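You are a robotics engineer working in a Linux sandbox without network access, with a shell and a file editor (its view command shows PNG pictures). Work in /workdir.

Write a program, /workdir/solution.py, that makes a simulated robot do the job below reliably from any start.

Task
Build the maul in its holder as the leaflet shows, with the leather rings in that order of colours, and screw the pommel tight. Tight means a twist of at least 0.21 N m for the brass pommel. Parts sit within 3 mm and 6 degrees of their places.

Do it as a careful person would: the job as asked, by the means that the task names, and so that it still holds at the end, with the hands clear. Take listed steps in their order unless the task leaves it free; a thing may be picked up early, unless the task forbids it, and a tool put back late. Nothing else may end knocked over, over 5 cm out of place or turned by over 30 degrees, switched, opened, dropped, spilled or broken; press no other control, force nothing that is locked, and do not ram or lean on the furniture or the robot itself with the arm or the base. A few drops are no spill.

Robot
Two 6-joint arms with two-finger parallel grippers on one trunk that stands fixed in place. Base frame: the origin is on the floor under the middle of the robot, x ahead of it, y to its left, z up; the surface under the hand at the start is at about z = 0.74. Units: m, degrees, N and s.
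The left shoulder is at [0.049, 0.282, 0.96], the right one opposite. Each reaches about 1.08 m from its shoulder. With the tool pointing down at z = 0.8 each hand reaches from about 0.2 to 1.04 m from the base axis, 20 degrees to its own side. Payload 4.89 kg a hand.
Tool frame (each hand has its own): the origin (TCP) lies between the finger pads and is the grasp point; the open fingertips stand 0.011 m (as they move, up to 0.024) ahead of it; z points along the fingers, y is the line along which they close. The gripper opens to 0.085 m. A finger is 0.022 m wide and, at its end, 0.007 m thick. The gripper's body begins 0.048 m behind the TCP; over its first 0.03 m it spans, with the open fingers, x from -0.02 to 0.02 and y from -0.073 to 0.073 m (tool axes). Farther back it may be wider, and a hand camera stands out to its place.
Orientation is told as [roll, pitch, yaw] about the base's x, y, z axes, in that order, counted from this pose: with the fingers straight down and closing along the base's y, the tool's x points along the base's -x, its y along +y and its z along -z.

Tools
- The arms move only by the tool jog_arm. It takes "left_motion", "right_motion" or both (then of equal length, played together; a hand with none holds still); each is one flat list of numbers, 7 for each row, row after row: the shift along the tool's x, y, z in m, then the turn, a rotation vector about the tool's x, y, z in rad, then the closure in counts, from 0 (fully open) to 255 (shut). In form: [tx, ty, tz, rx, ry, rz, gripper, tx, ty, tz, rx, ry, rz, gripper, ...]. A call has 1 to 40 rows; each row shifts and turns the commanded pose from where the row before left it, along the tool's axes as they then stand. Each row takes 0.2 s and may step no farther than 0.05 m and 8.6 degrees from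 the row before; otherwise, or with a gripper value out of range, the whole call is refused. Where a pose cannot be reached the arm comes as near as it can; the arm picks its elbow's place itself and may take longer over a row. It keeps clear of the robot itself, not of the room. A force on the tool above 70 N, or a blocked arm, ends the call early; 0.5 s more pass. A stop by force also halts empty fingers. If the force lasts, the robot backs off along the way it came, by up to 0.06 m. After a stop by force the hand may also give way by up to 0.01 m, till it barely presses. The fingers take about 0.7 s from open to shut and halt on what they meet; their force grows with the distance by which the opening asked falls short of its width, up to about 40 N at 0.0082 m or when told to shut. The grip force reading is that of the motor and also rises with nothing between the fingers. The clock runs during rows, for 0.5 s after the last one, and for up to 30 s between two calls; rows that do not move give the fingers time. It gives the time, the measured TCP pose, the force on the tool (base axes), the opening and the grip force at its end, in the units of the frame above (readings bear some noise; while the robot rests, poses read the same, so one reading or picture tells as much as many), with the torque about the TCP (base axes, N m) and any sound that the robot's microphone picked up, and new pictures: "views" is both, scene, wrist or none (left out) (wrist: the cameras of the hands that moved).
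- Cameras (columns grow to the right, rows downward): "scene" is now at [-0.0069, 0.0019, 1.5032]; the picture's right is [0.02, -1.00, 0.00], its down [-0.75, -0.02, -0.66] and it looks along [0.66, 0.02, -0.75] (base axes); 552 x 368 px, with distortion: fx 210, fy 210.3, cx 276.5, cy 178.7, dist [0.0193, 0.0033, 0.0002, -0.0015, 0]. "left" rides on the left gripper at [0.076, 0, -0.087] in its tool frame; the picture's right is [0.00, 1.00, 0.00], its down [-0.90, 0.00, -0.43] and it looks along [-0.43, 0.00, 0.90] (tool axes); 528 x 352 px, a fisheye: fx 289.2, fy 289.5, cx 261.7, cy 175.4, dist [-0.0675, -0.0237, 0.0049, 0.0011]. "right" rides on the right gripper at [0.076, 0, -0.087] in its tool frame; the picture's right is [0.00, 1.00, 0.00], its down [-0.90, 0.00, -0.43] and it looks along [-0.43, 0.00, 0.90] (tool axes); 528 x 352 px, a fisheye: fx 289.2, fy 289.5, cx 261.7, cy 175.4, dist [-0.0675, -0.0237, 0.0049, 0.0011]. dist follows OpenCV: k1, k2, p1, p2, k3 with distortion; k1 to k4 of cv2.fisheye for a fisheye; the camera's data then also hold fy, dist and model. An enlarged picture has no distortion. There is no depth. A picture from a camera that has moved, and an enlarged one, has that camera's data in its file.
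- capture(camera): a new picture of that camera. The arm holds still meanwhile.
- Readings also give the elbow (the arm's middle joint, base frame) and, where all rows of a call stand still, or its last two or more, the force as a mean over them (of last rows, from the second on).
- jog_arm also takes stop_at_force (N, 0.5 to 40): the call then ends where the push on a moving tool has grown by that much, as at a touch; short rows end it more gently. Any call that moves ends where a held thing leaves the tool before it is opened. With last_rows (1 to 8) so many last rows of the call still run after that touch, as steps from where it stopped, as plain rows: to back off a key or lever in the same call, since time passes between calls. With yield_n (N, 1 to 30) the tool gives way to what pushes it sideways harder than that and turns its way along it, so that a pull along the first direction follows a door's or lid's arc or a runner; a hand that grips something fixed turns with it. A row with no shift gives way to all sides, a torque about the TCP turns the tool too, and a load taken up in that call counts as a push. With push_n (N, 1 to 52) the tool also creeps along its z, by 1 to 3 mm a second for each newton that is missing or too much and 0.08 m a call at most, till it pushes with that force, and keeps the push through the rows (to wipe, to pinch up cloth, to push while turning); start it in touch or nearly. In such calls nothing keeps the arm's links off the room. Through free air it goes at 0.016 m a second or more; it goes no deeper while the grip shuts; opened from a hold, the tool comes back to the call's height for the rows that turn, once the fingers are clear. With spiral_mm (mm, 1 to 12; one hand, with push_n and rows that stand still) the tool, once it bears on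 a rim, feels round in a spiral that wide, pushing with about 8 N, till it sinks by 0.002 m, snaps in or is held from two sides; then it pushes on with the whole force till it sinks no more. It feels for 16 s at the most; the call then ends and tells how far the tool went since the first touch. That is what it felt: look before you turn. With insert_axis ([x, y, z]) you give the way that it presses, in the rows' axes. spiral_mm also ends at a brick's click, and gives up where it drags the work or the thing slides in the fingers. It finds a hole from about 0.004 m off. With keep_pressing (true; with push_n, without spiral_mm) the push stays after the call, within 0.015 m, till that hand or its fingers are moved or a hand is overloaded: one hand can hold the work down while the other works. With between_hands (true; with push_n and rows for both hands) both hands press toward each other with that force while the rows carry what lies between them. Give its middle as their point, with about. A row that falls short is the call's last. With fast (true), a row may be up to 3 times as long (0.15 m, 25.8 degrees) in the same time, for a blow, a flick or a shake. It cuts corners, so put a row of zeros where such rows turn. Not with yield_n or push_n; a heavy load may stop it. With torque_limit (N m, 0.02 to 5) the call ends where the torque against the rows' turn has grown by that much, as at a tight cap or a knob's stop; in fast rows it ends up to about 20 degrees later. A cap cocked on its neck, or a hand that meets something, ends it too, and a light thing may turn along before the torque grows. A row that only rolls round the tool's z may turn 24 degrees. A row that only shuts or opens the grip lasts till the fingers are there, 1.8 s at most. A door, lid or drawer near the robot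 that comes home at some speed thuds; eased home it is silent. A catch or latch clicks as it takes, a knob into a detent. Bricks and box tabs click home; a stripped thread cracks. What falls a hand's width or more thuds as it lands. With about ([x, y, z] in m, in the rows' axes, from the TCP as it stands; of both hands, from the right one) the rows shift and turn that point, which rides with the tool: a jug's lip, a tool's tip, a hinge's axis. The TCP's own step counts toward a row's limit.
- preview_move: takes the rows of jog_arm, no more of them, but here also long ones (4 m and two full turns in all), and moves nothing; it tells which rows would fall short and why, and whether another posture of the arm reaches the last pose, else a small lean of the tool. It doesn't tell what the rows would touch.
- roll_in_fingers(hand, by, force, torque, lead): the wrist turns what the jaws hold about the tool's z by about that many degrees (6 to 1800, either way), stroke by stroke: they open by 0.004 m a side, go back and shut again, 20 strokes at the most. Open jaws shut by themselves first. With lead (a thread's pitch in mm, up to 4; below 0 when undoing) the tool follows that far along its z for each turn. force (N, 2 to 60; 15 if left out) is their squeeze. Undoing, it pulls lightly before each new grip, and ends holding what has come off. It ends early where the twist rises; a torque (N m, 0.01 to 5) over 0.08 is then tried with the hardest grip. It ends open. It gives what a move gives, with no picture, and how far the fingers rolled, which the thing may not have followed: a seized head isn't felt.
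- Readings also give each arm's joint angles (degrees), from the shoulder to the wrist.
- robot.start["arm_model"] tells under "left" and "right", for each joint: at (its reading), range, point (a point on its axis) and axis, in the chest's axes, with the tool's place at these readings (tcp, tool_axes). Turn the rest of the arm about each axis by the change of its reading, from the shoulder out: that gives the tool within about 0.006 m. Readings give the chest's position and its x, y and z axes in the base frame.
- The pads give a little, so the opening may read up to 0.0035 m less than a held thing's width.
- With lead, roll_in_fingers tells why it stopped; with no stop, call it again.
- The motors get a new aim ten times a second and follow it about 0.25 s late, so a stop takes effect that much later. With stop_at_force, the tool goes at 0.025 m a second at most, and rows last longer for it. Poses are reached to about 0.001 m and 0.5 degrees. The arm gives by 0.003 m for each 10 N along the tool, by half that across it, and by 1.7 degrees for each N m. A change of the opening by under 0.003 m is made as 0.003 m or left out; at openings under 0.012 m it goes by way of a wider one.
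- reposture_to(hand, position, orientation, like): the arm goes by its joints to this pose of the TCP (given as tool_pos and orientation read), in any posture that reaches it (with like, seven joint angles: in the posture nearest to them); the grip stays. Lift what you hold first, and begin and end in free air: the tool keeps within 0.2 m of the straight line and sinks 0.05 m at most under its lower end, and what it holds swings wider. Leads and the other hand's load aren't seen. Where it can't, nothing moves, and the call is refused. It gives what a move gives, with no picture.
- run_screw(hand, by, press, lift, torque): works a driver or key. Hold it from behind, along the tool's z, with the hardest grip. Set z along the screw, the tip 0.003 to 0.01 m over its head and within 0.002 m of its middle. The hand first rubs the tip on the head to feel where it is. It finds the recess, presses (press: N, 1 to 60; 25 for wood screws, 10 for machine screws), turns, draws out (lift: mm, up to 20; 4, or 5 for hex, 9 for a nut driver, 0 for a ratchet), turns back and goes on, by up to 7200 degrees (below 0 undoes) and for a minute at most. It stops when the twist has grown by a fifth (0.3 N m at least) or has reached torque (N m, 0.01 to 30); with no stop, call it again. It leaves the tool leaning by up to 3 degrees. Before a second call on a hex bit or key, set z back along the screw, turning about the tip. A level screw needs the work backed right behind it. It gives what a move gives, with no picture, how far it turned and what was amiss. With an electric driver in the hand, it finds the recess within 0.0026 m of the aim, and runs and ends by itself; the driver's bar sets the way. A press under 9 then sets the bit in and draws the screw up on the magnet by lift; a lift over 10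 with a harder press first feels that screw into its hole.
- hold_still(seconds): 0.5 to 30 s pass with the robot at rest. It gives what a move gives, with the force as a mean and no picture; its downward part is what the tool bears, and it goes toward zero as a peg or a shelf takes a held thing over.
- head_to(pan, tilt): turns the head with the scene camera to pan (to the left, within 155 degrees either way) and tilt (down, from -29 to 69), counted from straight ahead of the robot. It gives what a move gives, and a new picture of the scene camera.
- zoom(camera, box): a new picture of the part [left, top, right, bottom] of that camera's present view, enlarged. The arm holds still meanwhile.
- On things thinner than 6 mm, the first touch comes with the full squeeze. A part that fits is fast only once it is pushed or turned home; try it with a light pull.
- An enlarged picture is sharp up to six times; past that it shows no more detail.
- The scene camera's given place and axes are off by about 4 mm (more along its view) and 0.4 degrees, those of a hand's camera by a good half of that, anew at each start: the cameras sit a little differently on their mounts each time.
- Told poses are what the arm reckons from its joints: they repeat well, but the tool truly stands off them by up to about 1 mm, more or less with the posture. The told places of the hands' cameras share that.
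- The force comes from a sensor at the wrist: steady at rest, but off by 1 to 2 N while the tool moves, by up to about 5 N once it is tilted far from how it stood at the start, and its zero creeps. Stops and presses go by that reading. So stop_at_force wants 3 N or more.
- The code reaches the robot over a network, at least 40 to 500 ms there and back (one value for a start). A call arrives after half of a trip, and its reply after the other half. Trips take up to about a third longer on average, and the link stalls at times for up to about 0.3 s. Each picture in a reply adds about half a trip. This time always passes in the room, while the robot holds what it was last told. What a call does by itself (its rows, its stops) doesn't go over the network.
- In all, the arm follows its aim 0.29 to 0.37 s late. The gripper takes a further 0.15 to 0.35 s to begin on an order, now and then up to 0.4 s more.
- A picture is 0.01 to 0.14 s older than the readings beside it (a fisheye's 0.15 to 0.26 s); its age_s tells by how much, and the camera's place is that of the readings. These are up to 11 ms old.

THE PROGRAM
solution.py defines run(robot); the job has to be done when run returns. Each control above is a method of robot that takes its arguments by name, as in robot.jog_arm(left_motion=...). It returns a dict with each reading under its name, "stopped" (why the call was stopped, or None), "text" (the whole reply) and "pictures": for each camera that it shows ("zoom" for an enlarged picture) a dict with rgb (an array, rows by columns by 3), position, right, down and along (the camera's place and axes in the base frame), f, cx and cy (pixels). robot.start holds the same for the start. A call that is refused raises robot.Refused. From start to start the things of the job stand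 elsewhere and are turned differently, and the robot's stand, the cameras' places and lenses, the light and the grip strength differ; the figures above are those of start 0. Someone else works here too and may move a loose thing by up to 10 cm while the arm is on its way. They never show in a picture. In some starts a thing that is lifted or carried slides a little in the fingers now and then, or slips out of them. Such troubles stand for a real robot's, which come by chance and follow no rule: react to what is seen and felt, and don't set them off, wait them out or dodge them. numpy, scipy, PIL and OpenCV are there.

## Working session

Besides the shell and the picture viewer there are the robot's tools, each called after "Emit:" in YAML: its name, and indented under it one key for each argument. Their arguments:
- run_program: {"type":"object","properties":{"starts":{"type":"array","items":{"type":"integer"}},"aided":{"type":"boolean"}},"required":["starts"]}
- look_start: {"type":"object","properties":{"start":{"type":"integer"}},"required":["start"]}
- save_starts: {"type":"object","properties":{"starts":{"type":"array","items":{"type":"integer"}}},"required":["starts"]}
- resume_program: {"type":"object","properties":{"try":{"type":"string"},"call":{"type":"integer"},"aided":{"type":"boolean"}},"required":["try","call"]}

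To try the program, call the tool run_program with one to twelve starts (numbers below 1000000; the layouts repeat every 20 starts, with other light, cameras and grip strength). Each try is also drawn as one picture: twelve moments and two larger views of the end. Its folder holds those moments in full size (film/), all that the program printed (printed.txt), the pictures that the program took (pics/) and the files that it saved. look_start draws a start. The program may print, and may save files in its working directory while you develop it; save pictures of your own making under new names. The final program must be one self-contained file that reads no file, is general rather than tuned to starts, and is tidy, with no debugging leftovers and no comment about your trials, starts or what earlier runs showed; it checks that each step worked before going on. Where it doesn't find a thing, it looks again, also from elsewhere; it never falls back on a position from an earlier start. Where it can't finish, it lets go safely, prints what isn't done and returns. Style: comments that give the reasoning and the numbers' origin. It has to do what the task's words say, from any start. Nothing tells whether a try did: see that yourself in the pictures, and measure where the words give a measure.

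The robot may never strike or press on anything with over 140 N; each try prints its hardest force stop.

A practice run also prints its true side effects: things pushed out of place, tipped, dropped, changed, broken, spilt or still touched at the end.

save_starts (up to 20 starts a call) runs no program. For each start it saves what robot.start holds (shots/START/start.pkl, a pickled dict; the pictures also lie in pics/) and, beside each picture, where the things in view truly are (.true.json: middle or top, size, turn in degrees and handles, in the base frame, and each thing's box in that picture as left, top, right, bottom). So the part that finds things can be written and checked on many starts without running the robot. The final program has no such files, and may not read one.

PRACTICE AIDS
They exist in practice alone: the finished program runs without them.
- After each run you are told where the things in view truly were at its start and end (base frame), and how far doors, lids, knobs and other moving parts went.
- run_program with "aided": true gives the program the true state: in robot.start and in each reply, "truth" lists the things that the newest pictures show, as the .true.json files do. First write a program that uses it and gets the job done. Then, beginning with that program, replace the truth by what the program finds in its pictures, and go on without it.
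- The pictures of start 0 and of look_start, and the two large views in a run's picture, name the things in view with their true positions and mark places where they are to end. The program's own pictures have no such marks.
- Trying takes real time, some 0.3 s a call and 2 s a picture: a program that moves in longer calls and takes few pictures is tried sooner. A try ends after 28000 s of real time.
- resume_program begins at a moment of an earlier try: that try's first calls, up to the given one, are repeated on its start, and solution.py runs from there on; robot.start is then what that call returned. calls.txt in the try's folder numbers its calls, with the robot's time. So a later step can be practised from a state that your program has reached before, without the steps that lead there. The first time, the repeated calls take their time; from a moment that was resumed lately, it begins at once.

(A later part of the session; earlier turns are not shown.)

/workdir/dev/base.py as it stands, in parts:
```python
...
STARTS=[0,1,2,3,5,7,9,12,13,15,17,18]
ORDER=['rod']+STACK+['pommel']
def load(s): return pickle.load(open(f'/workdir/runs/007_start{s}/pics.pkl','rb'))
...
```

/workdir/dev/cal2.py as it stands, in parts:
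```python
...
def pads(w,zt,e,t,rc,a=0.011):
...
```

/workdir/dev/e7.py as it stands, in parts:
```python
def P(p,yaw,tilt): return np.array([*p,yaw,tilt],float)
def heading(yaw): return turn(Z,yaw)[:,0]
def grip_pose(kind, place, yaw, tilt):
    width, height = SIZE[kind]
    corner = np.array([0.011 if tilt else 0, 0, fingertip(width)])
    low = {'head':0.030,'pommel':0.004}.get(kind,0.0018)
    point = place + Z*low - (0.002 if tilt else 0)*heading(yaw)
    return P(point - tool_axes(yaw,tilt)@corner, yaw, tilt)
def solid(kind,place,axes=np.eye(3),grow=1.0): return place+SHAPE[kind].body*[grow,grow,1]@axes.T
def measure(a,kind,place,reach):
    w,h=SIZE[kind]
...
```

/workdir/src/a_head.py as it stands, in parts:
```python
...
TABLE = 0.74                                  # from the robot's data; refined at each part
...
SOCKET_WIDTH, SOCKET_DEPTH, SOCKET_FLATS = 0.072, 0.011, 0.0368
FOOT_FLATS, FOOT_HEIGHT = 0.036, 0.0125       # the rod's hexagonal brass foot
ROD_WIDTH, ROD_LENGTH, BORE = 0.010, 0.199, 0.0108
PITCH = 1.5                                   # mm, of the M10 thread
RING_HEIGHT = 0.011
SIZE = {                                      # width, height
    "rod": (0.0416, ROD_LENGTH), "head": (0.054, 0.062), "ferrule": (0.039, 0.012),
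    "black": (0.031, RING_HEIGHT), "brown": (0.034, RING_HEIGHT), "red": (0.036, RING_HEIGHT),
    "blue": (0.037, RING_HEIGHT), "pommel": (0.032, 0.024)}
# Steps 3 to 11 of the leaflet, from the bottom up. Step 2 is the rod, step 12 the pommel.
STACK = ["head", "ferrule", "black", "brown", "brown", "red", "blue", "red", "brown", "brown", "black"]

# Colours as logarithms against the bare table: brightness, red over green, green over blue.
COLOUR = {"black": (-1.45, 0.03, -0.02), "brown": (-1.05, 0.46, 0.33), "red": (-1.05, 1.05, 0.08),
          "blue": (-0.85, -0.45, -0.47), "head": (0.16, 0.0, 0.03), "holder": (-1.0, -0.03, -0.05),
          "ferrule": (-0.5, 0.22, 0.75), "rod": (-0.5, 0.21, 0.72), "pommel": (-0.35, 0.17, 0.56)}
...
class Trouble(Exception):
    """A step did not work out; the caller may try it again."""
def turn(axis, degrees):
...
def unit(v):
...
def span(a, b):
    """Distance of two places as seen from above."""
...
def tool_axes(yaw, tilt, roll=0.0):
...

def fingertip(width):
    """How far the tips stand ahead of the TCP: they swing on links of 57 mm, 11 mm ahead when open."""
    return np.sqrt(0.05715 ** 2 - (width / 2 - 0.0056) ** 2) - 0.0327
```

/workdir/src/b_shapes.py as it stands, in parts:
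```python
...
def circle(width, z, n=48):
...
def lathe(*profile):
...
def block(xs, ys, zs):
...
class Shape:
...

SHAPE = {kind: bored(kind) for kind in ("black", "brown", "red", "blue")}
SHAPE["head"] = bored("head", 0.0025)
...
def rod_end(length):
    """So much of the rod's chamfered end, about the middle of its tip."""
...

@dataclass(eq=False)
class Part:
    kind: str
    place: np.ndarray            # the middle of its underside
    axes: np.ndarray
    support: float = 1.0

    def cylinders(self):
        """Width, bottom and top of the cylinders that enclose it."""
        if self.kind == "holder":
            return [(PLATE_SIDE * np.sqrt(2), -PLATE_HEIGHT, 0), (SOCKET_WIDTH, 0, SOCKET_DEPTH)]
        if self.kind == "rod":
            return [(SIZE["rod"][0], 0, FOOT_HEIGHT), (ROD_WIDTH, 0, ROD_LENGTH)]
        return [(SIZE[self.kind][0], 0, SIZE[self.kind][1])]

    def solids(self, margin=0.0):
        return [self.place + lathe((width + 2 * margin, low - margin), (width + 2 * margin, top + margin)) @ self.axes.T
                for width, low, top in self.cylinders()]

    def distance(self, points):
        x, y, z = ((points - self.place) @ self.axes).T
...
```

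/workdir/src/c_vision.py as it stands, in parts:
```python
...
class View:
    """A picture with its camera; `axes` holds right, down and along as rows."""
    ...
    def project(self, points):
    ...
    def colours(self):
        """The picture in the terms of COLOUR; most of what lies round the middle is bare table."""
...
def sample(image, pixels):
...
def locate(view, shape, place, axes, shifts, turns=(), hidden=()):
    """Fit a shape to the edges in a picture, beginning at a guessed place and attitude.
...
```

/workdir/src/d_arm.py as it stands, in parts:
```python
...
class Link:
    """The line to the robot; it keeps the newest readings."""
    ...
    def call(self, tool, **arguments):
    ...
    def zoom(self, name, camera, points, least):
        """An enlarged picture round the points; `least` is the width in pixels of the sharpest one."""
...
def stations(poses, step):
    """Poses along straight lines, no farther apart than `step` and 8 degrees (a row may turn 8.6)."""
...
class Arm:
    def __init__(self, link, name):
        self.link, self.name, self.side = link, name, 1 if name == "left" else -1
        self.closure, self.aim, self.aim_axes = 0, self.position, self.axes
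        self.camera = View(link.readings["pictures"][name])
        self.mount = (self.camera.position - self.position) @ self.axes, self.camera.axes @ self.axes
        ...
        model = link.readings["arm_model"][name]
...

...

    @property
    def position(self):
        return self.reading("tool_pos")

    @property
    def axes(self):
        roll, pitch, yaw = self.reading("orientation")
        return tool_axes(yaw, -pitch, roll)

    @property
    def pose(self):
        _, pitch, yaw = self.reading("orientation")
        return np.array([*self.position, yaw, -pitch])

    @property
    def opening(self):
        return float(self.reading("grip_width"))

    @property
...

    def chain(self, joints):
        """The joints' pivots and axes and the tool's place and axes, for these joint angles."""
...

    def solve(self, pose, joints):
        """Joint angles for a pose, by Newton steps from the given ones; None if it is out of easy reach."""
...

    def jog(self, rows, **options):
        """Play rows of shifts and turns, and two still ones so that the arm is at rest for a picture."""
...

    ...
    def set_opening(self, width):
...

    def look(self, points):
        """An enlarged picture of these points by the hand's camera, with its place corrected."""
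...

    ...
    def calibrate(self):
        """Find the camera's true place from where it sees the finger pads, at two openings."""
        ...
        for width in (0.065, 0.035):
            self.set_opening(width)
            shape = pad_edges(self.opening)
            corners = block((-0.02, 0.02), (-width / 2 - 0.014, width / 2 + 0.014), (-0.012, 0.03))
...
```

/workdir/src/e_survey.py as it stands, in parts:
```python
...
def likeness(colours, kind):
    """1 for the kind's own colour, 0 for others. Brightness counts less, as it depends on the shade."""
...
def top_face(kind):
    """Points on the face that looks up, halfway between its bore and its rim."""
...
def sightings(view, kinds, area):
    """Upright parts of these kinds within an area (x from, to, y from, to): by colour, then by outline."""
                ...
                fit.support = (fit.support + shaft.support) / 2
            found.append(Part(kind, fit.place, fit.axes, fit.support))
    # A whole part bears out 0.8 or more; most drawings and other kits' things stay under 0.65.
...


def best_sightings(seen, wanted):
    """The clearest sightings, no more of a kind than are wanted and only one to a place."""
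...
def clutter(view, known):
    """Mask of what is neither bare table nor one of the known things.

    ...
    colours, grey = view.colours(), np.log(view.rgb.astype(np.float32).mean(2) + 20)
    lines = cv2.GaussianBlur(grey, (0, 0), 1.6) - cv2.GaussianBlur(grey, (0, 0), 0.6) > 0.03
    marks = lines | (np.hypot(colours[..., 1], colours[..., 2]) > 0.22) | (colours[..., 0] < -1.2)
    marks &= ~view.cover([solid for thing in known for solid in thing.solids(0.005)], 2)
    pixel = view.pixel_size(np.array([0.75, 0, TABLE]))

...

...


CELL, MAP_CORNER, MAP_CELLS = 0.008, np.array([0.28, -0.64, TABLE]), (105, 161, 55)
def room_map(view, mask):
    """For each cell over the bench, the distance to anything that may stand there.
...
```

View /workdir/pics/v.png

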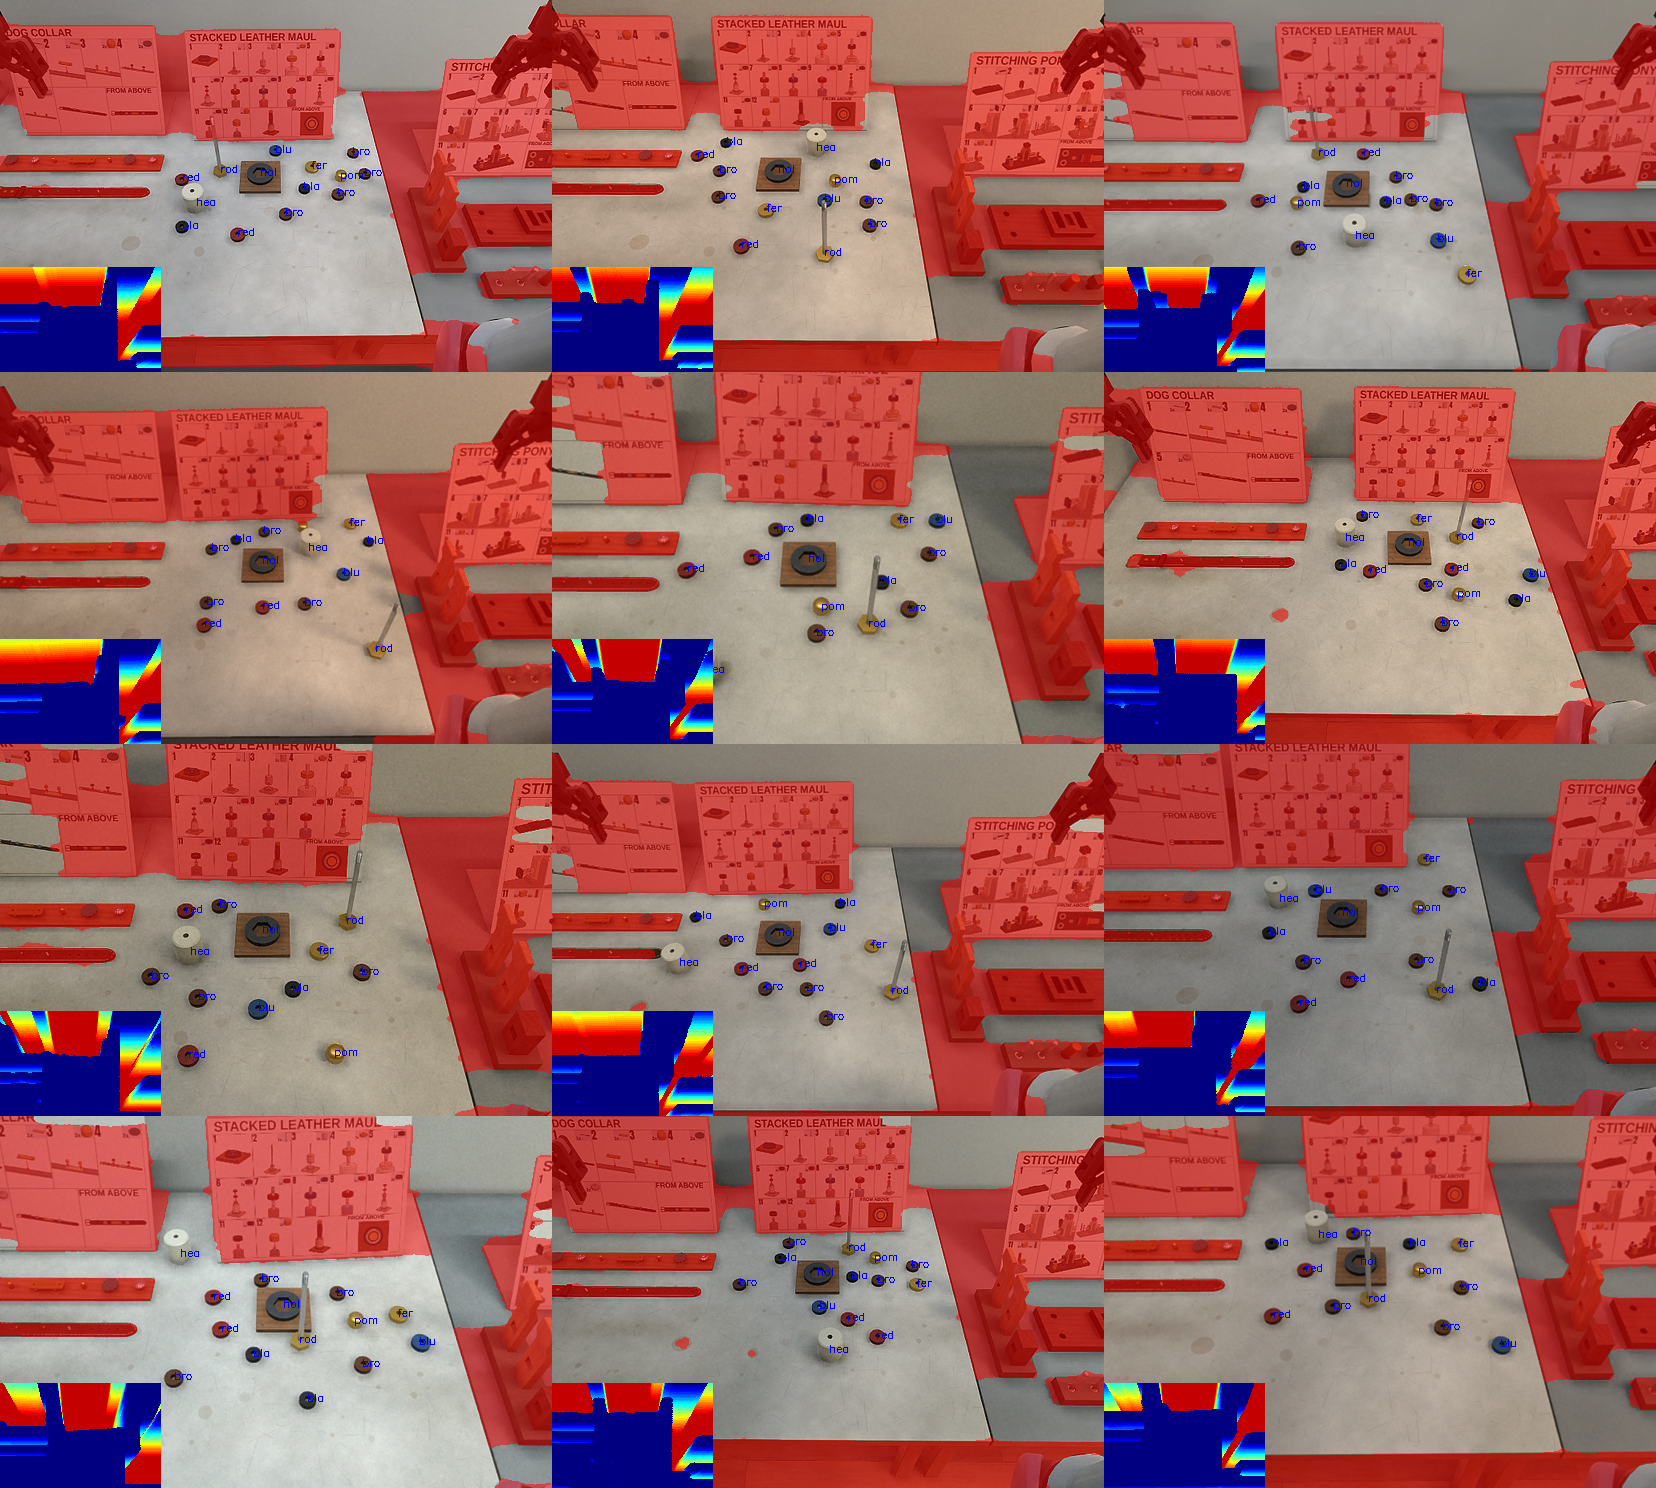

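```bash
cd /workdir; python3 - <<'E'
p='/workdir/src/e_survey.py'; s=open(p).read()
s=s.replace('''    lines = cv2.GaussianBlur(grey, (0, 0), 1.6) - cv2.GaussianBlur(grey, (0, 0), 0.6) > 0.03
''','''    fine = cv2.GaussianBlur(grey, (0, 0), 1.6) - cv2.GaussianBlur(grey, (0, 0), 0.6)
    lines = fine > 3.8 * np.median(np.abs(fine))         # darker than their sides by more than the grain
''')
s=s.replace("thing.solids(0.005)], 2)","thing.solids(0.003)], 2)")
open(p,'w').write(s)

p='/workdir/src/a_head.py'; s=open(p).read()
s=s.replace('''STACK = ["head", "ferrule", "black", "brown", "brown", "red", "blue", "red", "brown", "brown", "black"]''','''ORDER = ["rod", "head", "ferrule", "black", "brown", "brown", "red", "blue", "red", "brown", "brown", "black",
         "pommel"]''').replace("# Steps 3 to 11 of the leaflet, from the bottom up. Step 2 is the rod, step 12 the pommel.","# The leaflet's steps, from the bottom up.")
s=s.replace('''def fingertip(width):''','''def heading(yaw):
    return turn(Z, yaw)[:, 0]


def raised(pose, by):
    return pose + [0, 0, by, 0, 0]


def fingertip(width):''')
open(p,'w').write(s)

p='/workdir/src/d_arm.py'; s=open(p).read()
s=s.replace("self.closure, self.aim, self.aim_axes = 0, self.position, self.axes","self.closure, self.aim, self.aim_axes = 0, self.position, self.axes\n        self.load = None                          # the part in the fingers, in the tool's axes")
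a=s.index("    def chain(self"); 
s=s[:a]+'''    @property
    def carried(self):
        return Part(self.load.kind, self.position + self.axes @ self.load.place, self.axes @ self.load.axes)

    def note_load(self, part):
        self.load = Part(part.kind, (part.place - self.position) @ self.axes, self.axes.T @ part.axes)

    def holds(self):
        """Whether the fingers still stand as far apart as their load is wide (the pads give by 3.5 mm)."""
        return self.load is not None and -0.0045 < self.opening - grip_width(self.load.kind) < 0.002

    def pose_for(self, place, yaw):
        """The pose that holds the load upright at a place."""
        up = self.load.axes[:, 2]
        tilt = np.degrees(np.arctan2(-up[0], -up[2]))
        return np.array([*(place - tool_axes(yaw, tilt) @ self.load.place), yaw, tilt])

'''+s[a:]
a=s.index("    def jog(self"); b=s.index("    def look(self")
s=s[:a]+'''    def spheres(self, joints, opening):
        """Middles and radii of spheres that enclose the forearm, the hand and its load."""
        pivots, _, position, axes = self.chain(joints)
        tip, half = fingertip(opening), opening / 2
        finger = [(0.005, half + 0.003, tip - 0.006, 0.007), (-0.005, half + 0.003, tip - 0.006, 0.007),
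                  (0, half + 0.006, tip - 0.02, 0.012), (0, half + 0.013, tip - 0.045, 0.018), (0, 0.046, -0.068, 0.026)]
        hand = np.array([*finger, *[(x, -y, z, r) for x, y, z, r in finger],
                         (0, 0, -0.07, 0.025), (0, 0, -0.115, 0.04), (0, 0, -0.165, 0.042),    # body
                         (-0.038, 0, -0.101, 0.026), (0.08, 0, -0.099, 0.026),                  # box, camera
                         (0, 0, -0.242, 0.062)])                                                # wrist
        if self.load:
            width, height = SIZE[self.load.kind]
            hand = np.vstack([hand, *[[*(self.load.place + self.load.axes[:, 2] * z), width / 2 if z < 0.07 else 0.01]
                                      for z in np.arange(min(width, height) / 2, height, 0.03)]])
        links = np.vstack([np.linspace(pivots[4], pivots[3], 3), np.linspace(pivots[3], pivots[2], 6)[1:]])
        return np.vstack([position + hand[:, :3] @ axes.T, links]), np.append(hand[:, 3], [0.06] * len(links))

    def jog(self, rows, opening=None, **options):
        """Play rows of shifts and turns, after bringing the fingers to an opening if one is given.

        A still row at the end lets the arm come to rest for a picture. Gives the reason of a stop.
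        """
        if opening is not None:
            self.closure = int(np.clip(round(255 * (1 - opening / 0.085)), 0, 255))
            rows = [np.zeros(6), np.zeros(6), *rows]
        rows = [[*row, self.closure] for row in [*rows, np.zeros(6)]]
        for first in range(0, len(rows), 40):
            motion = [float(v) for row in rows[first:first + 40] for v in row]
            reply = self.link.call("jog_arm", **{f"{self.name}_motion": motion}, **options)
            if reply["stopped"]:
                break
        # Rows count from the commanded pose, which is not told. It is tracked and drawn part of the
        # way towards the readings, which scatter round it by 0.3 mm and 0.2 degrees from move to
        # move; after the arm has been stopped or turned aside it is set to them.
        off = self.position - self.aim
        self.aim = self.aim + off * (1.0 if reply["stopped"] or np.linalg.norm(off) > 0.0015 else 0.4)
        off = Rotation.from_matrix(self.aim_axes.T @ self.axes).as_rotvec(degrees=True)
        self.aim_axes = self.aim_axes @ turn(off, 1.0 if np.linalg.norm(off) > 0.7 else 0.25)
        return reply["stopped"]

    def follow(self, poses, opening=None):
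        """Move through the poses along straight lines, and make sure that the last was reached."""
        rows = []
        for pose in stations([self.pose, *poses], 0.03 if self.load else 0.04):
            axes = tool_axes(*pose[3:])
            rows.append([*(pose[:3] - self.aim) @ self.aim_axes,
                         *Rotation.from_matrix(self.aim_axes.T @ axes).as_rotvec()])
            self.aim, self.aim_axes = pose[:3], axes
        stopped = self.jog(rows, opening)
        if stopped or np.linalg.norm(self.position - poses[-1][:3]) > 0.005:
            raise Trouble(f"the {self.name} arm fell short: {stopped or 'out of reach'}")

    def feel(self, legs, force=5.0):
        """Move straight from goal to goal, each (place, length of a row), until something is touched.

        The arm stops 0.3 s late, so rows of about 1 mm are used where a touch is to be expected.
        """
        rows = []
        for goal, step in legs:
            way, self.aim = goal - self.aim, goal
            n = max(1, int(np.ceil(np.linalg.norm(way) / step)))
            rows += [[*way @ self.aim_axes / n, 0, 0, 0]] * n
        return self.jog(rows, stop_at_force=force)

    def roll(self, degrees, pitch=0.0, **options):
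        """Turn about the tool's z, following a thread of this pitch (mm); such a row may turn 24 degrees."""
        n, sink = int(np.ceil(abs(degrees) / 23)), pitch / 1000 * degrees / 360
        self.aim, self.aim_axes = self.aim + self.aim_axes[:, 2] * sink, self.aim_axes @ turn(Z, degrees)
        return self.jog([[0, 0, sink / n, 0, 0, np.radians(degrees / n)]] * n, **options)

'''+s[b:]
s=s.replace("            self.set_opening(width)\n","            self.jog([], width)\n")
open(p,'w').write(s)
p='/workdir/src/b_shapes.py'; s=open(p).read()
s=s.replace('''@dataclass(eq=False)
class Part:''','''def grip_width(kind):
    return ROD_WIDTH if kind == "rod" else SIZE[kind][0]


@dataclass(eq=False)
class Part:''')
open(p,'w').write(s)
E
cat > src/f_plan.py <<'E'
# ---- Planning: which hand takes a part, and how it gets there ---------------------------------------
# Upright, the gripper's body meets the rod's tip 68 mm above the part. From this tilt on the rod
# passes beside the whole hand, so that the part can be led right down.
LEAN = 36.0
SPARE = 0.014           # the fingers come down this much wider than the part
HOVER = 0.07            # a part is measured from this far above its grip, clear of the tallest loose one


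def grip_pose(part, yaw, tilt):
    """The pose for gripping an upright part, set by the lowest corner of the pads."""
    low = {"rod": ROD_LENGTH - 0.04, "head": 0.03, "pommel": 0.004}.get(part.kind, 0.002)
    corner = np.array([0.011 * (tilt > 0), 0, fingertip(grip_width(part.kind))])
    # A tilted pad covers most of the part's height where the part's axis passes just ahead of that corner.
    ahead = 0.0 if not tilt else 0.002 if tilt >= LEAN else 0.004
    return np.array([*(part.place + Z * low - heading(yaw) * ahead - tool_axes(yaw, tilt) @ corner), yaw, tilt])


def station_yaw(arm):
    """At the holder each hand comes from its own side, so that the two cameras look at right angles."""
    return -45.0 * arm.side


def park_pose(arm):
    """High and to the side, where the head camera sees past the arm."""
    return np.array([0.52, 0.44 * arm.side, 1.12, 0.0, 0.0])


class Bench:
    """What is known to stand on the bench."""

    def __init__(self):
        self.holder, self.loose, self.built = None, [], []
        self.room, self.drift = None, np.zeros(3)      # drift: what the head camera's places are off by

    def seat(self, step):
        """Where the underside of the part of this step belongs."""
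        below = FOOT_HEIGHT * (step > 0) + sum(SIZE[kind][1] for kind in ORDER[1:step])
        return self.holder.place + Z * below

    def clearance(self, spheres, but=None, other=None):
        """Distance of spheres from the known things, and from the room that unknown things may take up."""
        middles, radii = spheres
        known = min(np.min(thing.distance(middles) - radii)
                    for thing in [self.holder, *self.built, *self.loose] if thing is not but)
        if other is not None:
            apart = np.linalg.norm(middles[:, None] - other[0], axis=2) - radii[:, None] - other[1]
            known = min(known, apart.min() - 0.01)
        cells = (middles - self.drift - MAP_CORNER) / CELL
        unknown = ndimage.map_coordinates(self.room, cells.T, order=1, cval=1.0)
        return known, np.min(unknown - radii)

    def grips(self, arms, kind, tilts):
        """Ways to grip a loose part of this kind, the best first: (arm, part, pose).

        `tilts` gives each tilt with what it is worth, in terms of clearance.
        """
        ways, opening = [], grip_width(kind) + SPARE
        parts = [part for part in self.loose if part.kind == kind]
        for part, arm, (tilt, worth) in itertools.product(parts, arms, tilts):
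            for yaw in np.arange(-120.0, 121.0, 15.0):
                pose = grip_pose(part, yaw, tilt)
                joints = arm.solve(pose, arm.joints)
                if joints is None or arm.solve(raised(pose, HOVER), joints) is None:
                    continue
                known, unknown = self.clearance(arm.spheres(joints, opening), but=part)
                detour = abs(yaw - station_yaw(arm)) / 90 + abs(part.place[1] - 0.3 * arm.side) / 0.3
                # The map of unknown things errs on the safe side, so it weighs less than the known ones.
                score = worth + 3 * min(known, 0.012) + min(unknown, 0.015) - 0.003 * detour
                ways.append((score, arm, part, pose))
        return [way[1:] for way in sorted(ways, key=lambda way: -way[0])]

    def route(self, arm, goal, other, opening):
        """Poses that lead to the goal, straight or else up, across and down; None if no way is free."""
        start = arm.pose
        lowest = max(start[2], goal[2])
        routes = [[goal]] + [[raised(start, level - start[2]), raised(goal, level - goal[2]), goal]
                             for level in np.arange(lowest, max(1.16, lowest + 0.01), 0.04)]
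        others = other.spheres(other.joints, other.opening)
        for route in routes:
            joints, free = arm.joints, []
            for pose in [start, *stations([start, *route], 0.02)]:
                joints = arm.solve(pose, joints)
                if joints is None:
                    break
                free.append(self.clearance(arm.spheres(joints, opening), other=others))
            else:
                # On the way the hand keeps 20 mm off everything, or as far as at its ends if that is less.
                free = np.array(free)
                if np.all(free >= np.minimum(np.minimum(free[0], free[-1]), 0.022) - 0.002) and free[-1, 0] > -0.005:
                    return route
        return None


E
cat > src/g_job.py <<'E'
# ---- The job ----------------------------------------------------------------------------------------
AREA = (0.27, 0.96, -0.48, 0.48)      # the part of the bench that the hands can reach down to
ABOVE_TIP = 0.028                     # from here a hand's own camera still sees the rod past its load
TWIST = 0.30                          # N m: 0.21 is asked for, and the wrist's sensor is good to about 0.03
WRIST_END = 165.0                     # the last joint's stops are at 175 degrees


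class Job:
    def __init__(self, robot):
        self.link = Link(robot)
        self.arms = [Arm(self.link, "left"), Arm(self.link, "right")]
        self.bench, self.head_camera = Bench(), None
        self.taken_from = None        # where the part in hand stood

    @property
    def step(self):
        return len(self.bench.built)

    @property
    def tip(self):
        return self.bench.holder.place + Z * ROD_LENGTH

    def other(self, arm):
        return self.arms[arm is self.arms[0]]

    # -- Moving about
    def park(self, arm):
        goal = park_pose(arm)
        if np.linalg.norm(arm.position - goal[:3]) > 0.01:
            # Straight up is always free, and 1.04 m is above the rod and the leaflets.
            arm.follow([raised(arm.pose, max(0.0, 1.04 - arm.position[2])), goal])

    def travel(self, arm, goal, opening=None):
        width, other = opening or arm.opening, self.other(arm)
        route = self.bench.route(arm, goal, other, width)
        if route is None and other.load is None:
            self.park(other)
            route = self.bench.route(arm, goal, other, width)
        if route is None:
            raise Trouble(f"the {arm.name} arm has no free way")
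        arm.follow(route, opening)

    def post(self, arm):
        """Where a hand stands to watch the rod from the side."""
        yaw = station_yaw(arm)
        return np.array([*(self.tip + Z * 0.03 - heading(yaw) * 0.12), yaw, LEAN])

    def watch(self, arm):
        if np.linalg.norm(arm.pose - self.post(arm)) > 1 or span(arm.position, self.post(arm)) > 0.01 \
                or arm.opening < 0.06:
            self.travel(arm, self.post(arm), 0.075)

    # -- Finding things
    def survey(self):
        """Find the loose parts, and at first the holder, with the head camera."""
        bench = self.bench
        for arm in self.arms:
            self.park(arm)
        if self.head_camera is None:
            self.head_camera = View(self.link.call("head_to", pan=0, tilt=50)["pictures"]["scene"])
        wanted = ORDER[self.step:] + ["holder"] * (bench.holder is None)
        wide = self.link.zoom("scene", self.head_camera, np.vstack([block((0.28, 0.95), (-0.62, 0.62), [TABLE]),
                                                                    [0.95, 0, TABLE + 0.3]]), 92)
        wide.position = wide.position + bench.drift
        seen = []
        for ys in ((AREA[2], 0.02), (-0.02, AREA[3])):
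            corners = block(AREA[:2], (ys[0] - 0.04, ys[1] + 0.04), (TABLE, TABLE + 0.07))
            view = self.link.zoom("scene", self.head_camera, corners, 92)
            view.position = view.position + bench.drift
            seen += sightings(view, set(wanted), (*AREA[:2], *ys))
        if bench.holder:
            seen = [part for part in seen if span(part.place, bench.holder.place) > SOCKET_WIDTH / 2]
        fixed = [bench.holder, *bench.built] if bench.holder else []
        mask = clutter(wide, best_sightings(seen, wanted) + fixed)
        for part in seen:        # one that lies in the midst of other things is likely a drawing or another kit's
            part.support -= 0.25 * sample(mask, wide.project(part.place[None]))[0]
        found = best_sightings(seen, wanted)
        if sum(part.support > 0.75 for part in found) < len(wanted):
            found = self.search(seen, wanted)
        bench.holder = bench.holder or next((part for part in found if part.kind == "holder"), None)
        bench.loose = [part for part in found if part.kind != "holder"]
        if bench.holder is None:
            raise Trouble("the holder was not found")
        wide.position = wide.position - bench.drift
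        bench.room = room_map(wide, clutter(wide, [Part(thing.kind, thing.place - bench.drift, thing.axes)
                                                   for thing in found + fixed]))

    def search(self, seen, wanted):
        """Look from above with the hands' cameras for what the head camera has not made out."""
        for x, arm in itertools.product((0.72, 0.46), self.arms):
            arm.follow([np.array([x - 0.04, 0.2 * arm.side, 1.1, 0, 0])], 0.085)
            area = (x - 0.2, x + 0.2, *sorted((-0.03 * arm.side, 0.42 * arm.side)))
            view = arm.look(block(area[:2], area[2:], [TABLE]))
            seen = seen + [part for part in sightings(view, set(wanted), area)
                           if not self.bench.holder or span(part.place, self.bench.holder.place) > SOCKET_WIDTH / 2]
            self.park(arm)
            if sum(part.support > 0.75 for part in best_sightings(seen, wanted)) == len(wanted):
                break
        return best_sightings(seen, wanted)

    def measure_holder(self):
        """Measure the socket from close by. That also tells how far off the head camera is."""
        bench, guess = self.bench, self.bench.holder
        for arm in sorted(self.arms, key=lambda arm: -arm.side * guess.place[1]):
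            self.travel(arm, np.array([*(guess.place + Z * 0.26), station_yaw(arm), 0]), 0.075)
            view = arm.look(guess.place + circle(SOCKET_WIDTH + 0.06, 0.005))
            fit = locate(view, SHAPE["holder"], guess.place, guess.axes, [(X, 0.028), (Y, 0.028), (Z, 0.002)], [(Z, 8)])
            if fit.support > 0.6:
                bench.drift = (fit.place - guess.place) * [1, 1, 0]
                for part in bench.loose:
                    if not part.close_up:
                        part.place = part.place + bench.drift
                bench.holder = Part("holder", fit.place, fit.axes)
                return
        raise Trouble("the socket could not be measured")

    # -- Taking a part
    def measure(self, arm, part):
        """Measure a loose part from the hand that hovers over it."""
        kind = part.kind
        width, height = SIZE[kind][0], FOOT_HEIGHT if kind == "rod" else SIZE[kind][1]
        view = arm.look(part.place + lathe((width + 0.03, 0), (width + 0.03, height)))
        fit = locate(view, SHAPE[kind], part.place, part.axes, [(X, 0.012), (Y, 0.012), (Z, 0.001)],
                     [(Z, 30)] if kind == "rod" else (), arm.fingers())
        colour = np.median(sample(view.colours(), view.project(fit.place + top_face(kind))), axis=0)
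        if fit.support < 0.5 or kind in RINGS and max(RINGS, key=lambda ring: likeness(colour, ring)) != kind:
            raise Trouble(f"the {NAME[kind]} is no longer where it was seen")
        part.place, part.axes = fit.place, fit.axes

    def take(self, kind):
        """Grip a part of this kind; gives the arm that holds it."""
        bench = self.bench
        depth = self.tip[2] - bench.seat(self.step)[2]
        if kind == "pommel":
            tilts = [(0.0, 0.0)]                       # it is turned by the last joint
        elif kind == "rod":
            tilts = [(0.0, 0.01), (18.0, 0.0)]         # tilted any more, the camera loses sight of its foot
        else:                                          # upright, it would have to slide the last of the way
            tilts = [(LEAN, 0.2 if kind == "head" else 0.012 if depth > 0.064 else -0.005), (0.0, 0.0)]
        opening = grip_width(kind) + (0.03 if kind == "rod" else SPARE)
        for arm, part, pose in bench.grips(self.arms, kind, tilts)[:12]:
            if bench.route(arm, raised(pose, HOVER), None, opening):
                break
        else:
            raise Trouble(f"no {NAME[kind]} was found within reach")
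        self.travel(arm, raised(pose, HOVER), opening)
        self.measure(arm, part)
        goal = grip_pose(part, *pose[3:])[:3]
        if arm.feel([(goal + Z * (HOVER - 0.015), 0.02), (goal + Z * 0.004, 0.04), (goal, 0.002)], 6.0):
            if arm.position[2] - goal[2] > 0.003:
                raise Trouble(f"the {arm.name} hand met something on its way down")
            arm.follow([raised(arm.pose, 0.003)])      # it was the table
        arm.jog([], grip_width(kind) - 0.009)          # 8.2 mm short of the width gives the full 40 N
        bench.loose.remove(part)
        arm.note_load(part)
        self.taken_from = arm.pose
        if not arm.holds():
            raise Trouble(f"the grip missed the {NAME[kind]}")
        return arm

    def put_back(self, arm):
        """Set the load down where it was taken from, and let go of it there."""
        pose = self.taken_from
        arm.follow([raised(arm.pose, max(0.0, self.tip[2] + ABOVE_TIP - arm.carried.place[2]))]
                   if self.bench.built and span(arm.position, self.tip) < 0.05 else [raised(arm.pose, 0.03)])
        self.travel(arm, raised(pose, 0.03))
        arm.feel([(pose[:3] + Z * 0.01, 0.02), (pose[:3] - Z * 0.004, 0.001)], 4.0)

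    def let_go(self, arm, then=()):
        """Open the fingers and draw them straight up until they are above the rod."""
        opening, arm.load = max(arm.opening + 0.004, grip_width(arm.load.kind) + SPARE), None
        arm.follow([raised(arm.pose, max(0.02, self.tip[2] + 0.04 - arm.position[2])), *then], min(opening, 0.085))

    # -- The rod
    def set_rod(self, arm):
        holder = self.bench.holder
        # A hexagon fits every 60 degrees: take the turn that is nearest to the hand's usual one.
        twist = np.degrees(np.arctan2(*(holder.axes @ arm.carried.axes.T)[[1, 0], 0])) + arm.pose[3]
        yaw = station_yaw(arm) + (twist - station_yaw(arm) + 30) % 60 - 30
        hover = holder.place + Z * (SOCKET_DEPTH + 0.008)
        self.travel(arm, arm.pose_for(hover + Z * 0.012, yaw))
        for _ in range(8):
            view = arm.look(holder.place + lathe((SOCKET_WIDTH + 0.012, 0), (SOCKET_WIDTH, 0.04)))
            rod = arm.carried
            foot = locate(view, SHAPE["rod"], rod.place, rod.axes, [(X, 0.012), (Y, 0.012), (Z, 0.006)], [(Z, 6)],
                          arm.fingers())
            if not arm.holds() or foot.support < 0.55:
                raise Trouble("the rod's foot is not to be seen under the hand")
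            # The shaft runs from the foot through the grip, which shows whether it has swung in the fingers.
            along = unit(rod.place + rod.axes[:, 2] * (ROD_LENGTH - 0.02) - foot.place)
            swing = np.cross(foot.axes[:, 2], along)
            rod = Part("rod", foot.place, turn(swing, np.degrees(1)) @ foot.axes)
            arm.note_load(rod)
            socket = locate(view, Shape(SHAPE["holder"].body), holder.place, holder.axes,
                            [(X, 0.004), (Y, 0.004), (Z, 0.0005)], hidden=rod.solids(0.002) + arm.fingers())
            if socket.support < 0.55:
                raise Trouble("the socket is not to be seen round the rod's foot")
            miss = (np.degrees(np.arctan2(*(holder.axes @ rod.axes.T)[[1, 0], 0])) + 30) % 60 - 30
            lean = np.degrees(np.arccos(min(1.0, along[2])))
            if span(rod.place, socket.place) > 0.003 or abs(miss) > 0.6 or lean > 1.0:
                arm.follow([arm.pose_for(socket.place * [1, 1, 0] + hover * Z, arm.pose[3] + miss)])
                continue
            floor = arm.position + socket.place - rod.place
            arm.feel([(floor + Z * (SOCKET_DEPTH + 0.003), 0.01), (floor - Z * 0.003, 0.0012)], 4.0)
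            if arm.position[2] - floor[2] < SOCKET_DEPTH / 2:
                return self.let_go(arm)
            arm.follow([raised(arm.pose, 0.01)])
        raise Trouble("the rod's foot would not go into the socket")

    # -- Parts on the rod
    def compare(self, arm):
        """Where the rod's tip is, counted from the middle of the load's underside.

        Each hand's camera tells the offset across its line of sight; the other hand's also
        tells the height, and whether the load has tipped between the pads.
        """
        kind, other = arm.load.kind, self.other(arm)
        fingers = arm.fingers() + other.fingers()
        bare = min(0.025, self.tip[2] - self.bench.seat(self.step)[2] - 0.002)
        directions, offsets, heights = [], [], []
        for camera in (other, arm):
            part = arm.carried
            view = camera.look(np.vstack([*part.solids(0.008), self.tip + circle(0.02, -bare - 0.003)]))
            across = view.across(self.tip)
            depth = np.cross(across, Z)
            reach = 0.01 if camera is other else 0.005
            held = locate(view, SHAPE[kind], part.place, part.axes, [(across, reach), (Z, reach), (depth, 0.002)],
                          [(depth, 12)] if camera is other else (), fingers)
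            part = Part(kind, held.place, held.axes)
            end = locate(view, rod_end(bare), self.tip, np.eye(3), [(across, 0.007), (Z, 0.002), (depth, 0.001)],
                         hidden=fingers + part.solids())
            if not arm.holds() or held.support < 0.45 or end.support < 0.45:
                raise Trouble(f"the {NAME[kind]} and the rod's tip were not both seen by the {camera.name} camera")
            if camera is other:
                arm.note_load(part)
            directions.append(across[:2])
            offsets.append((end.place - held.place) @ across)
            heights.append(end.place[2] - held.place[2])
        return np.array([*np.linalg.solve(directions, offsets), heights[0]])

    def line_up(self, arm):
        """Hold the load upright over the rod; gives the hand's place at which the two would meet."""
        for _ in range(4):
            offset = self.compare(arm)
            upright = arm.pose_for(arm.carried.place + offset + Z * ABOVE_TIP, station_yaw(arm))
            if np.hypot(*offset[:2]) < 0.005 and abs(upright[4] - arm.pose[4]) < 2.0:
                return arm.position + offset
            arm.follow([upright])
        raise Trouble(f"the {NAME[arm.load.kind]} could not be lined up with the rod")

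    def thread(self, arm):
        """Lead the load down the rod as far as the hand can go."""
        kind = arm.load.kind
        self.travel(arm, arm.pose_for(self.tip + Z * ABOVE_TIP, station_yaw(arm)))
        self.watch(self.other(arm))
        for _ in range(4):
            meet = self.line_up(arm)
            # The pommel's thread begins 4 mm up its bore.
            depth = 0.004 if kind == "pommel" else self.tip[2] - self.bench.seat(self.step)[2]
            deepest = min(depth + 0.003, arm.free_length())
            legs = [(meet + Z * 0.012, 0.02), (meet + Z * 0.003, 0.02), (meet - Z * min(0.005, deepest), 0.0012)]
            if deepest > 0.005:
                legs += [(meet - Z * max(0.005, deepest - 0.006), 0.04), (meet - Z * deepest, 0.0012)]
            stopped = arm.feel(legs)
            if stopped and arm.holds() and 0.006 < meet[2] - arm.position[2] < deepest - 0.008:
                arm.feel([(np.array([*arm.position[:2], meet[2] - deepest]), 0.004)], 12.0)     # it only rubbed
            if not arm.holds():
                raise Trouble(f"the {NAME[kind]} slipped from the fingers")
            if meet[2] - arm.position[2] > (0.0022 if kind == "pommel" else 0.006):
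                return
            arm.follow([raised(arm.pose, meet[2] + ABOVE_TIP - arm.position[2])])
        raise Trouble(f"the {NAME[kind]} would not go on the rod")

    def find_on_rod(self, arm, kind, place, reach):
        """How far above a place on the rod the hand's camera finds this part; None if it does not."""
        shape = SHAPE[kind]
        if kind == "rod":
            shape, place = rod_end(0.03), place + Z * ROD_LENGTH
        view = arm.look(place + np.vstack([shape.body * [1.4, 1.4, 1] + Z * z for z in (-reach, reach)]))
        across = view.across(place)
        rod = [self.bench.holder.place + lathe((0.013, place[2] + SIZE[kind][1] - self.bench.holder.place[2]),
                                               (0.013, ROD_LENGTH))] if kind not in ("rod", "pommel") else []
        fit = locate(view, shape, place, np.eye(3), [(across, 0.004), (Z, reach), (np.cross(across, Z), 0.001)],
                     hidden=rod + self.arms[0].fingers() + self.arms[1].fingers())
        return fit.place[2] - place[2] if fit.support > 0.5 else None

    def is_seated(self, first):
        """Whether the part of this step is seen at its seat, by one hand or else by the other."""
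        for arm in (first, self.other(first)):
            self.watch(arm)
            height = self.find_on_rod(arm, ORDER[self.step], self.bench.seat(self.step), 0.004)
            if height is not None and abs(height) < 0.003:
                return True
        return False

    # -- The pommel
    def pommel_gap(self, arm):
        """The gap between the pommel and the top ring, as the watching hand sees it."""
        seat = self.bench.seat(len(ORDER) - 1)
        ring = self.find_on_rod(arm, ORDER[-2], seat - Z * RING_HEIGHT, 0.003)
        pommel = self.find_on_rod(arm, "pommel", seat + Z * 0.005, 0.009)
        if pommel is None:
            raise Trouble("the pommel is not to be seen on the rod")
        return pommel + 0.005 - (ring or 0.0)

    def screw(self, arm):
        """Run the pommel down in long strokes of the wrist, then tighten it."""
        width, other = SIZE["pommel"][0], self.other(arm)
        gap = self.pommel_gap(other)
        left = (gap - 0.0008) / (PITCH / 1000) * 360        # short of the ring by what the gap is good to
        while left > 30:
            stroke = min(left, WRIST_END - arm.joints[5])
            stopped = arm.roll(stroke, PITCH, opening=width - 0.006, torque_limit=0.12)
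            left = 0 if stopped else left - stroke
            arm.roll(-arm.joints[5] - (WRIST_END if left > 30 else 90), opening=width + 0.008)
        if self.pommel_gap(other) > 0.003:
            raise Trouble("the pommel did not follow the thread")
        for _ in range(3):
            reply = self.link.call("roll_in_fingers", hand=arm.name, by=720, lead=PITCH, torque=TWIST, force=20)
            arm.aim, arm.aim_axes = arm.position, arm.axes
            if "rose to the torque" in (reply["stopped"] or ""):
                return self.let_go(arm)
        raise Trouble("the pommel did not come tight")

    # -- All steps
    def add(self, kind):
        arm = self.take(kind)
        if kind == "rod":
            self.set_rod(arm)
        else:
            self.thread(arm)
            if kind == "pommel":
                self.screw(arm)
            else:
                self.let_go(arm, [self.post(arm)])
        if not self.is_seated(self.other(arm)):
            raise Trouble(f"the {NAME[kind]} is not at its seat")

    def clear_hands(self):
        """After a trouble: set down what is still held, and take the hands out of the way."""
        for arm in self.arms:
            if arm.holds():
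                self.put_back(arm)
            if arm.load:
                self.let_go(arm)

    def build(self):
        for arm in self.arms:
            self.park(arm)
            arm.calibrate()
        self.survey()
        self.measure_holder()
        for kind in ORDER:
            for attempt in range(6):
                try:
                    if attempt:
                        self.clear_hands()
                        if kind != "pommel" and self.is_seated(self.arms[0]):
                            break
                        self.survey()
                    self.add(kind)
                    break
                except Trouble as trouble:
                    print(f"Step {self.step + 1}, {NAME[kind]}: {trouble}.")
            else:
                raise Trouble(f"the {NAME[kind]} could not be fitted")
            self.bench.built.append(Part(kind, self.bench.seat(self.step), np.eye(3)))


def run(robot):
    job = Job(robot)
    try:
        job.build()
        print("The maul is built and its pommel is tight.")
    except Trouble as trouble:
        print(f"Not finished: {trouble}. Still to do: {', '.join(NAME[kind] for kind in ORDER[job.step:])}.")
    try:
        job.clear_hands()
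        for arm in job.arms:
            job.park(arm)
    except Trouble as trouble:
        print(f"The hands could not be taken clear: {trouble}.")
E
python3 - <<'E'
p='/workdir/src/a_head.py'; s=open(p).read()
s=s.replace('''# Colours as log''','''RINGS = ("black", "brown", "red", "blue")
NAME = {kind: kind + " ring" * (kind in RINGS) for kind in ORDER}
# Colours as log''')
open(p,'w').write(s)
p='/workdir/src/b_shapes.py'; s=open(p).read()
s=s.replace('for kind in ("black", "brown", "red", "blue")}','for kind in RINGS}')
s=s.replace("    support: float = 1.0\n","    support: float = 1.0\n    close_up: bool = False       # whether a hand's camera gave the place\n")
open(p,'w').write(s)
p='/workdir/src/e_survey.py'; s=open(p).read()
s=s.replace("found.append(Part(kind, fit.place, fit.axes, fit.support))","found.append(Part(kind, fit.place, fit.axes, fit.support, view.position[2] < 1.35))")
open(p,'w').write(s)
p='/workdir/src/f_plan.py'; s=open(p).read()
s=s.replace("others = other.spheres(other.joints, other.opening)","others = other and other.spheres(other.joints, other.opening)")
open(p,'w').write(s)
p='/workdir/src/d_arm.py'; s=open(p).read()
s=s.replace('''    def chain(self''','''    def free_length(self):
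        """How far the rod may stand up through the load before it meets the gripper's body or the box on it."""
        lengths = np.arange(0, 0.25, 0.001)
        x, _, z = (self.load.place + lengths[:, None] * self.load.axes[:, 2]).T
        meets = (z < -0.045) & (x > -0.028) | (z < -0.081) & (x > -0.06)
        return lengths[np.argmax(meets)] if meets.any() else np.inf

    def chain(self''')
open(p,'w').write(s)
E
sed -i "s/^ORDER=.*//" dev/base.py
cat > dev/p1.py <<'E'
exec(open('/workdir/dev/base.py').read())
class R: start=pickle.load(open('/workdir/shots/0/start.pkl','rb'))
def setarm(a,pose):
    j=a.solve(pose,a.joints); assert j is not None,pose
    r=a.link.readings; r[a.name+'_tool_pos']=pose[:3]; r[a.name+'_orientation']=[0,-pose[4],pose[3]]; r[a.name+'_joint angles']=np.insert(j,2,0)
for s in STARTS:
    d=load(s); t0=time.time(); seen=[]
    for i,area in enumerate([(0.55,0.93,-0.02,0.45),(0.55,0.93,-0.45,0.02),(0.28,0.58,-0.02,0.45),(0.28,0.58,-0.45,0.02)]):
        seen+=sightings(View(d[f't{i}']),list(COLOUR),area)
    parts=best_sightings(seen,ORDER+['holder']); v=View(d['wide'])
    J=Job(R); b=J.bench; b.room=room_map(v,clutter(v,parts)); b.holder=[p for p in parts if p.kind=='holder'][0]; b.loose=[p for p in parts if p.kind!='holder']
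    for a in J.arms: setarm(a,J.post(a))
    out=[]; t0=time.time()
    for k in ORDER:
        depth=J.tip[2]-b.seat(J.step)[2]
        tilts=[(0.,0.)] if k=='pommel' else [(0.,.01),(18.,0.)] if k=='rod' else [(LEAN, 0.2 if k == "head" else 0.012 if depth > 0.064 else -0.005), (0.0, 0.0)]
        g=b.grips(J.arms,k,tilts)
        if not g: out.append(k+' NONE'); continue
        a,p,pose=g[0]; o=J.other(a); op=grip_width(k)+SPARE
        kn,un=b.clearance(a.spheres(a.solve(pose,a.joints),op),but=p)
        r=b.route(a,raised(pose,HOVER),o,op); fl='' if r else 'P' if b.route(a,raised(pose,HOVER),None,op) else 'X'
        setarm(a,pose); a.link.readings[a.name+'_grip_width']=grip_width(k); b.loose.remove(p); a.note_load(p)
        goal=a.pose_for(b.holder.place+Z*0.031 if k=='rod' else J.tip+Z*ABOVE_TIP,station_yaw(a))
        r=b.route(a,goal,o,grip_width(k)); fl+='' if r else 'p' if b.route(a,goal,None,grip_width(k)) else 'x'
        out.append(f"{k[:3]}{a.name[0].upper()}{pose[3]:.0f}/{pose[4]:.0f}({kn*1000:.0f},{un*1000:.0f}){fl}")
        a.load=None; setarm(a,J.post(a)); b.built.append(Part(k,b.seat(J.step),np.eye(3)))
    print(s,' '.join(out),round(time.time()-t0))
E
python3 dev/p1.py
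```

```text
0 rodL-45/0(130,77) heaL-45/36(48,37) ferR-15/36(18,15) blaL-30/36(87,31) broL-45/36(28,88)Pp broL-45/36(24,102)Pp redL-45/36(106,24) bluR15/36(-9,20) redL-45/0(87,73) broL-45/36(8,21)Pp broL0/36(31,2)Pp blaL-45/0(13,132)P pomL-45/0(19,57)Pp 4
1 rodL-45/0(181,164)P heaL-15/36(19,68)Pp ferL-45/36(17,114) blaL-30/36(35,37) broL-45/36(28,43) broL-45/36(68,51) redL-45/36(126,145) bluL-45/36(28,152)Pp redL-45/0(116,22) broL-45/0(25,51)P broL-45/0(91,50)Pp blaL-45/0(48,27)P pomL-45/0(20,133)Pp 4
2 rodL30/0(159,10) heaL-45/36(42,69)p ferR-15/36(51,18) blaL60/36(16,49)P broL-45/36(77,39) broL-45/36(14,110)Pp redL-45/36(50,31) bluL-45/36(56,91)Pp redL-60/36(8,13) broL-45/0(31,56)Pp broL-15/36(14,117)Pp blaL-60/0(8,105) pomL-45/0(32,119) 4
3 rodR30/0(222,19) heaR-15/36(37,39) ferL15/36(24,-10)P blaL-90/36(12,13) broL-45/36(41,50) broL-45/36(14,47) redL-45/36(104,67) bluR-60/36(24,31) redL-45/0(24,214)P broR45/0(71,29) broR45/0(14,-1) blaL-15/36(28,-10)Pp pommel NONE 3
5 rodR45/0(150,117) heaL-90/36(155,44) ferR-30/36(30,20) blaL-45/36(19,169)Pp broL-45/36(16,114)p broR-45/36(76,22) redL-45/36(89,17) bluR-60/36(38,13) redL-60/0(14,106) broL0/0(15,25) broL-45/0(38,75)Pp blaL-60/36(10,18) pomR30/0(16,85)p 3
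7 rodR45/0(152,94) heaL-45/36(53,50) ferR0/0(6,20) blaR0/36(49,25) broR45/36(36,112) broR30/36(19,30) redR0/36(17,34) bluL-60/36(43,18)Pp redL-45/0(27,152) broL-45/0(50,16) broR-45/36(27,35) blaL-45/0(83,81) pomR45/0(95,26) 3
9 rodR45/0(160,70) heaL-45/36(53,78) ferL30/36(16,93)Pp blaL-90/36(59,15) broL-60/36(57,27) broL-45/36(49,69) redL-45/36(32,31) bluL-45/36(23,96) redL-45/0(180,127) broL-75/0(13,18) broL-45/0(41,85)Pp blaR45/0(48,61) pomL-45/0(163,148)Pp 3
12 rodR15/0(186,18) heaL-45/36(103,33) ferL-45/36(52,71)Pp blaL60/36(24,18) broL-45/36(33,69) broL-45/36(28,165) redL-45/36(40,99) bluL-45/36(16,111)P redR45/0(14,68) broL-45/0(31,205)Pp broL-45/0(135,157)Pp blaR-30/36(19,29) pomL-30/0(18,-6) 3
13 rodR45/0(158,59) heaL-45/36(56,56) ferL30/36(7,12)Xx blaL-45/36(59,67) broL-45/36(38,154) broL-45/36(44,140)Pp redL-45/36(77,214) bluL-120/0(17,29) redL-45/0(56,260)Pp broR15/0(15,30) broL-45/0(27,51)Xx blaL-45/36(170,20)Pp pomR45/0(65,21) 4
15 rodR45/0(141,157) heaL0/36(76,24) ferR-60/36(17,16) blaR45/36(65,137) broL-45/36(103,22) broR-15/36(68,18) redL-45/36(26,44) bluL-45/36(58,37)Pp redL-45/0(32,115) broR60/0(15,21) broL-45/36(-7,30) blaL-45/0(30,173) pomL-45/0(5,111)P 3
17 rodR45/0(145,24) heaR45/36(50,25) ferL-45/36(20,58)Pp blaL-60/36(13,55) broL-45/36(96,42) broL-45/36(32,21) redR30/36(46,17) bluL0/36(14,105)p redR45/0(61,51) broR-30/36(14,33) broR-90/36(19,19) blaR90/0(3,32) pomL-45/0(9,58)X 3
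18 rodL-45/0(143,214)P heaL-45/36(35,65) ferR-75/36(21,45) blaL-45/36(60,21) broL-45/36(32,85) broR-15/36(54,18) redL-30/36(107,39) bluR-30/36(111,26) redL-45/0(19,113) broL-45/0(37,67)Pp broL-15/0(8,8) blaR45/0(16,44) pomR45/0(26,35) 3
```

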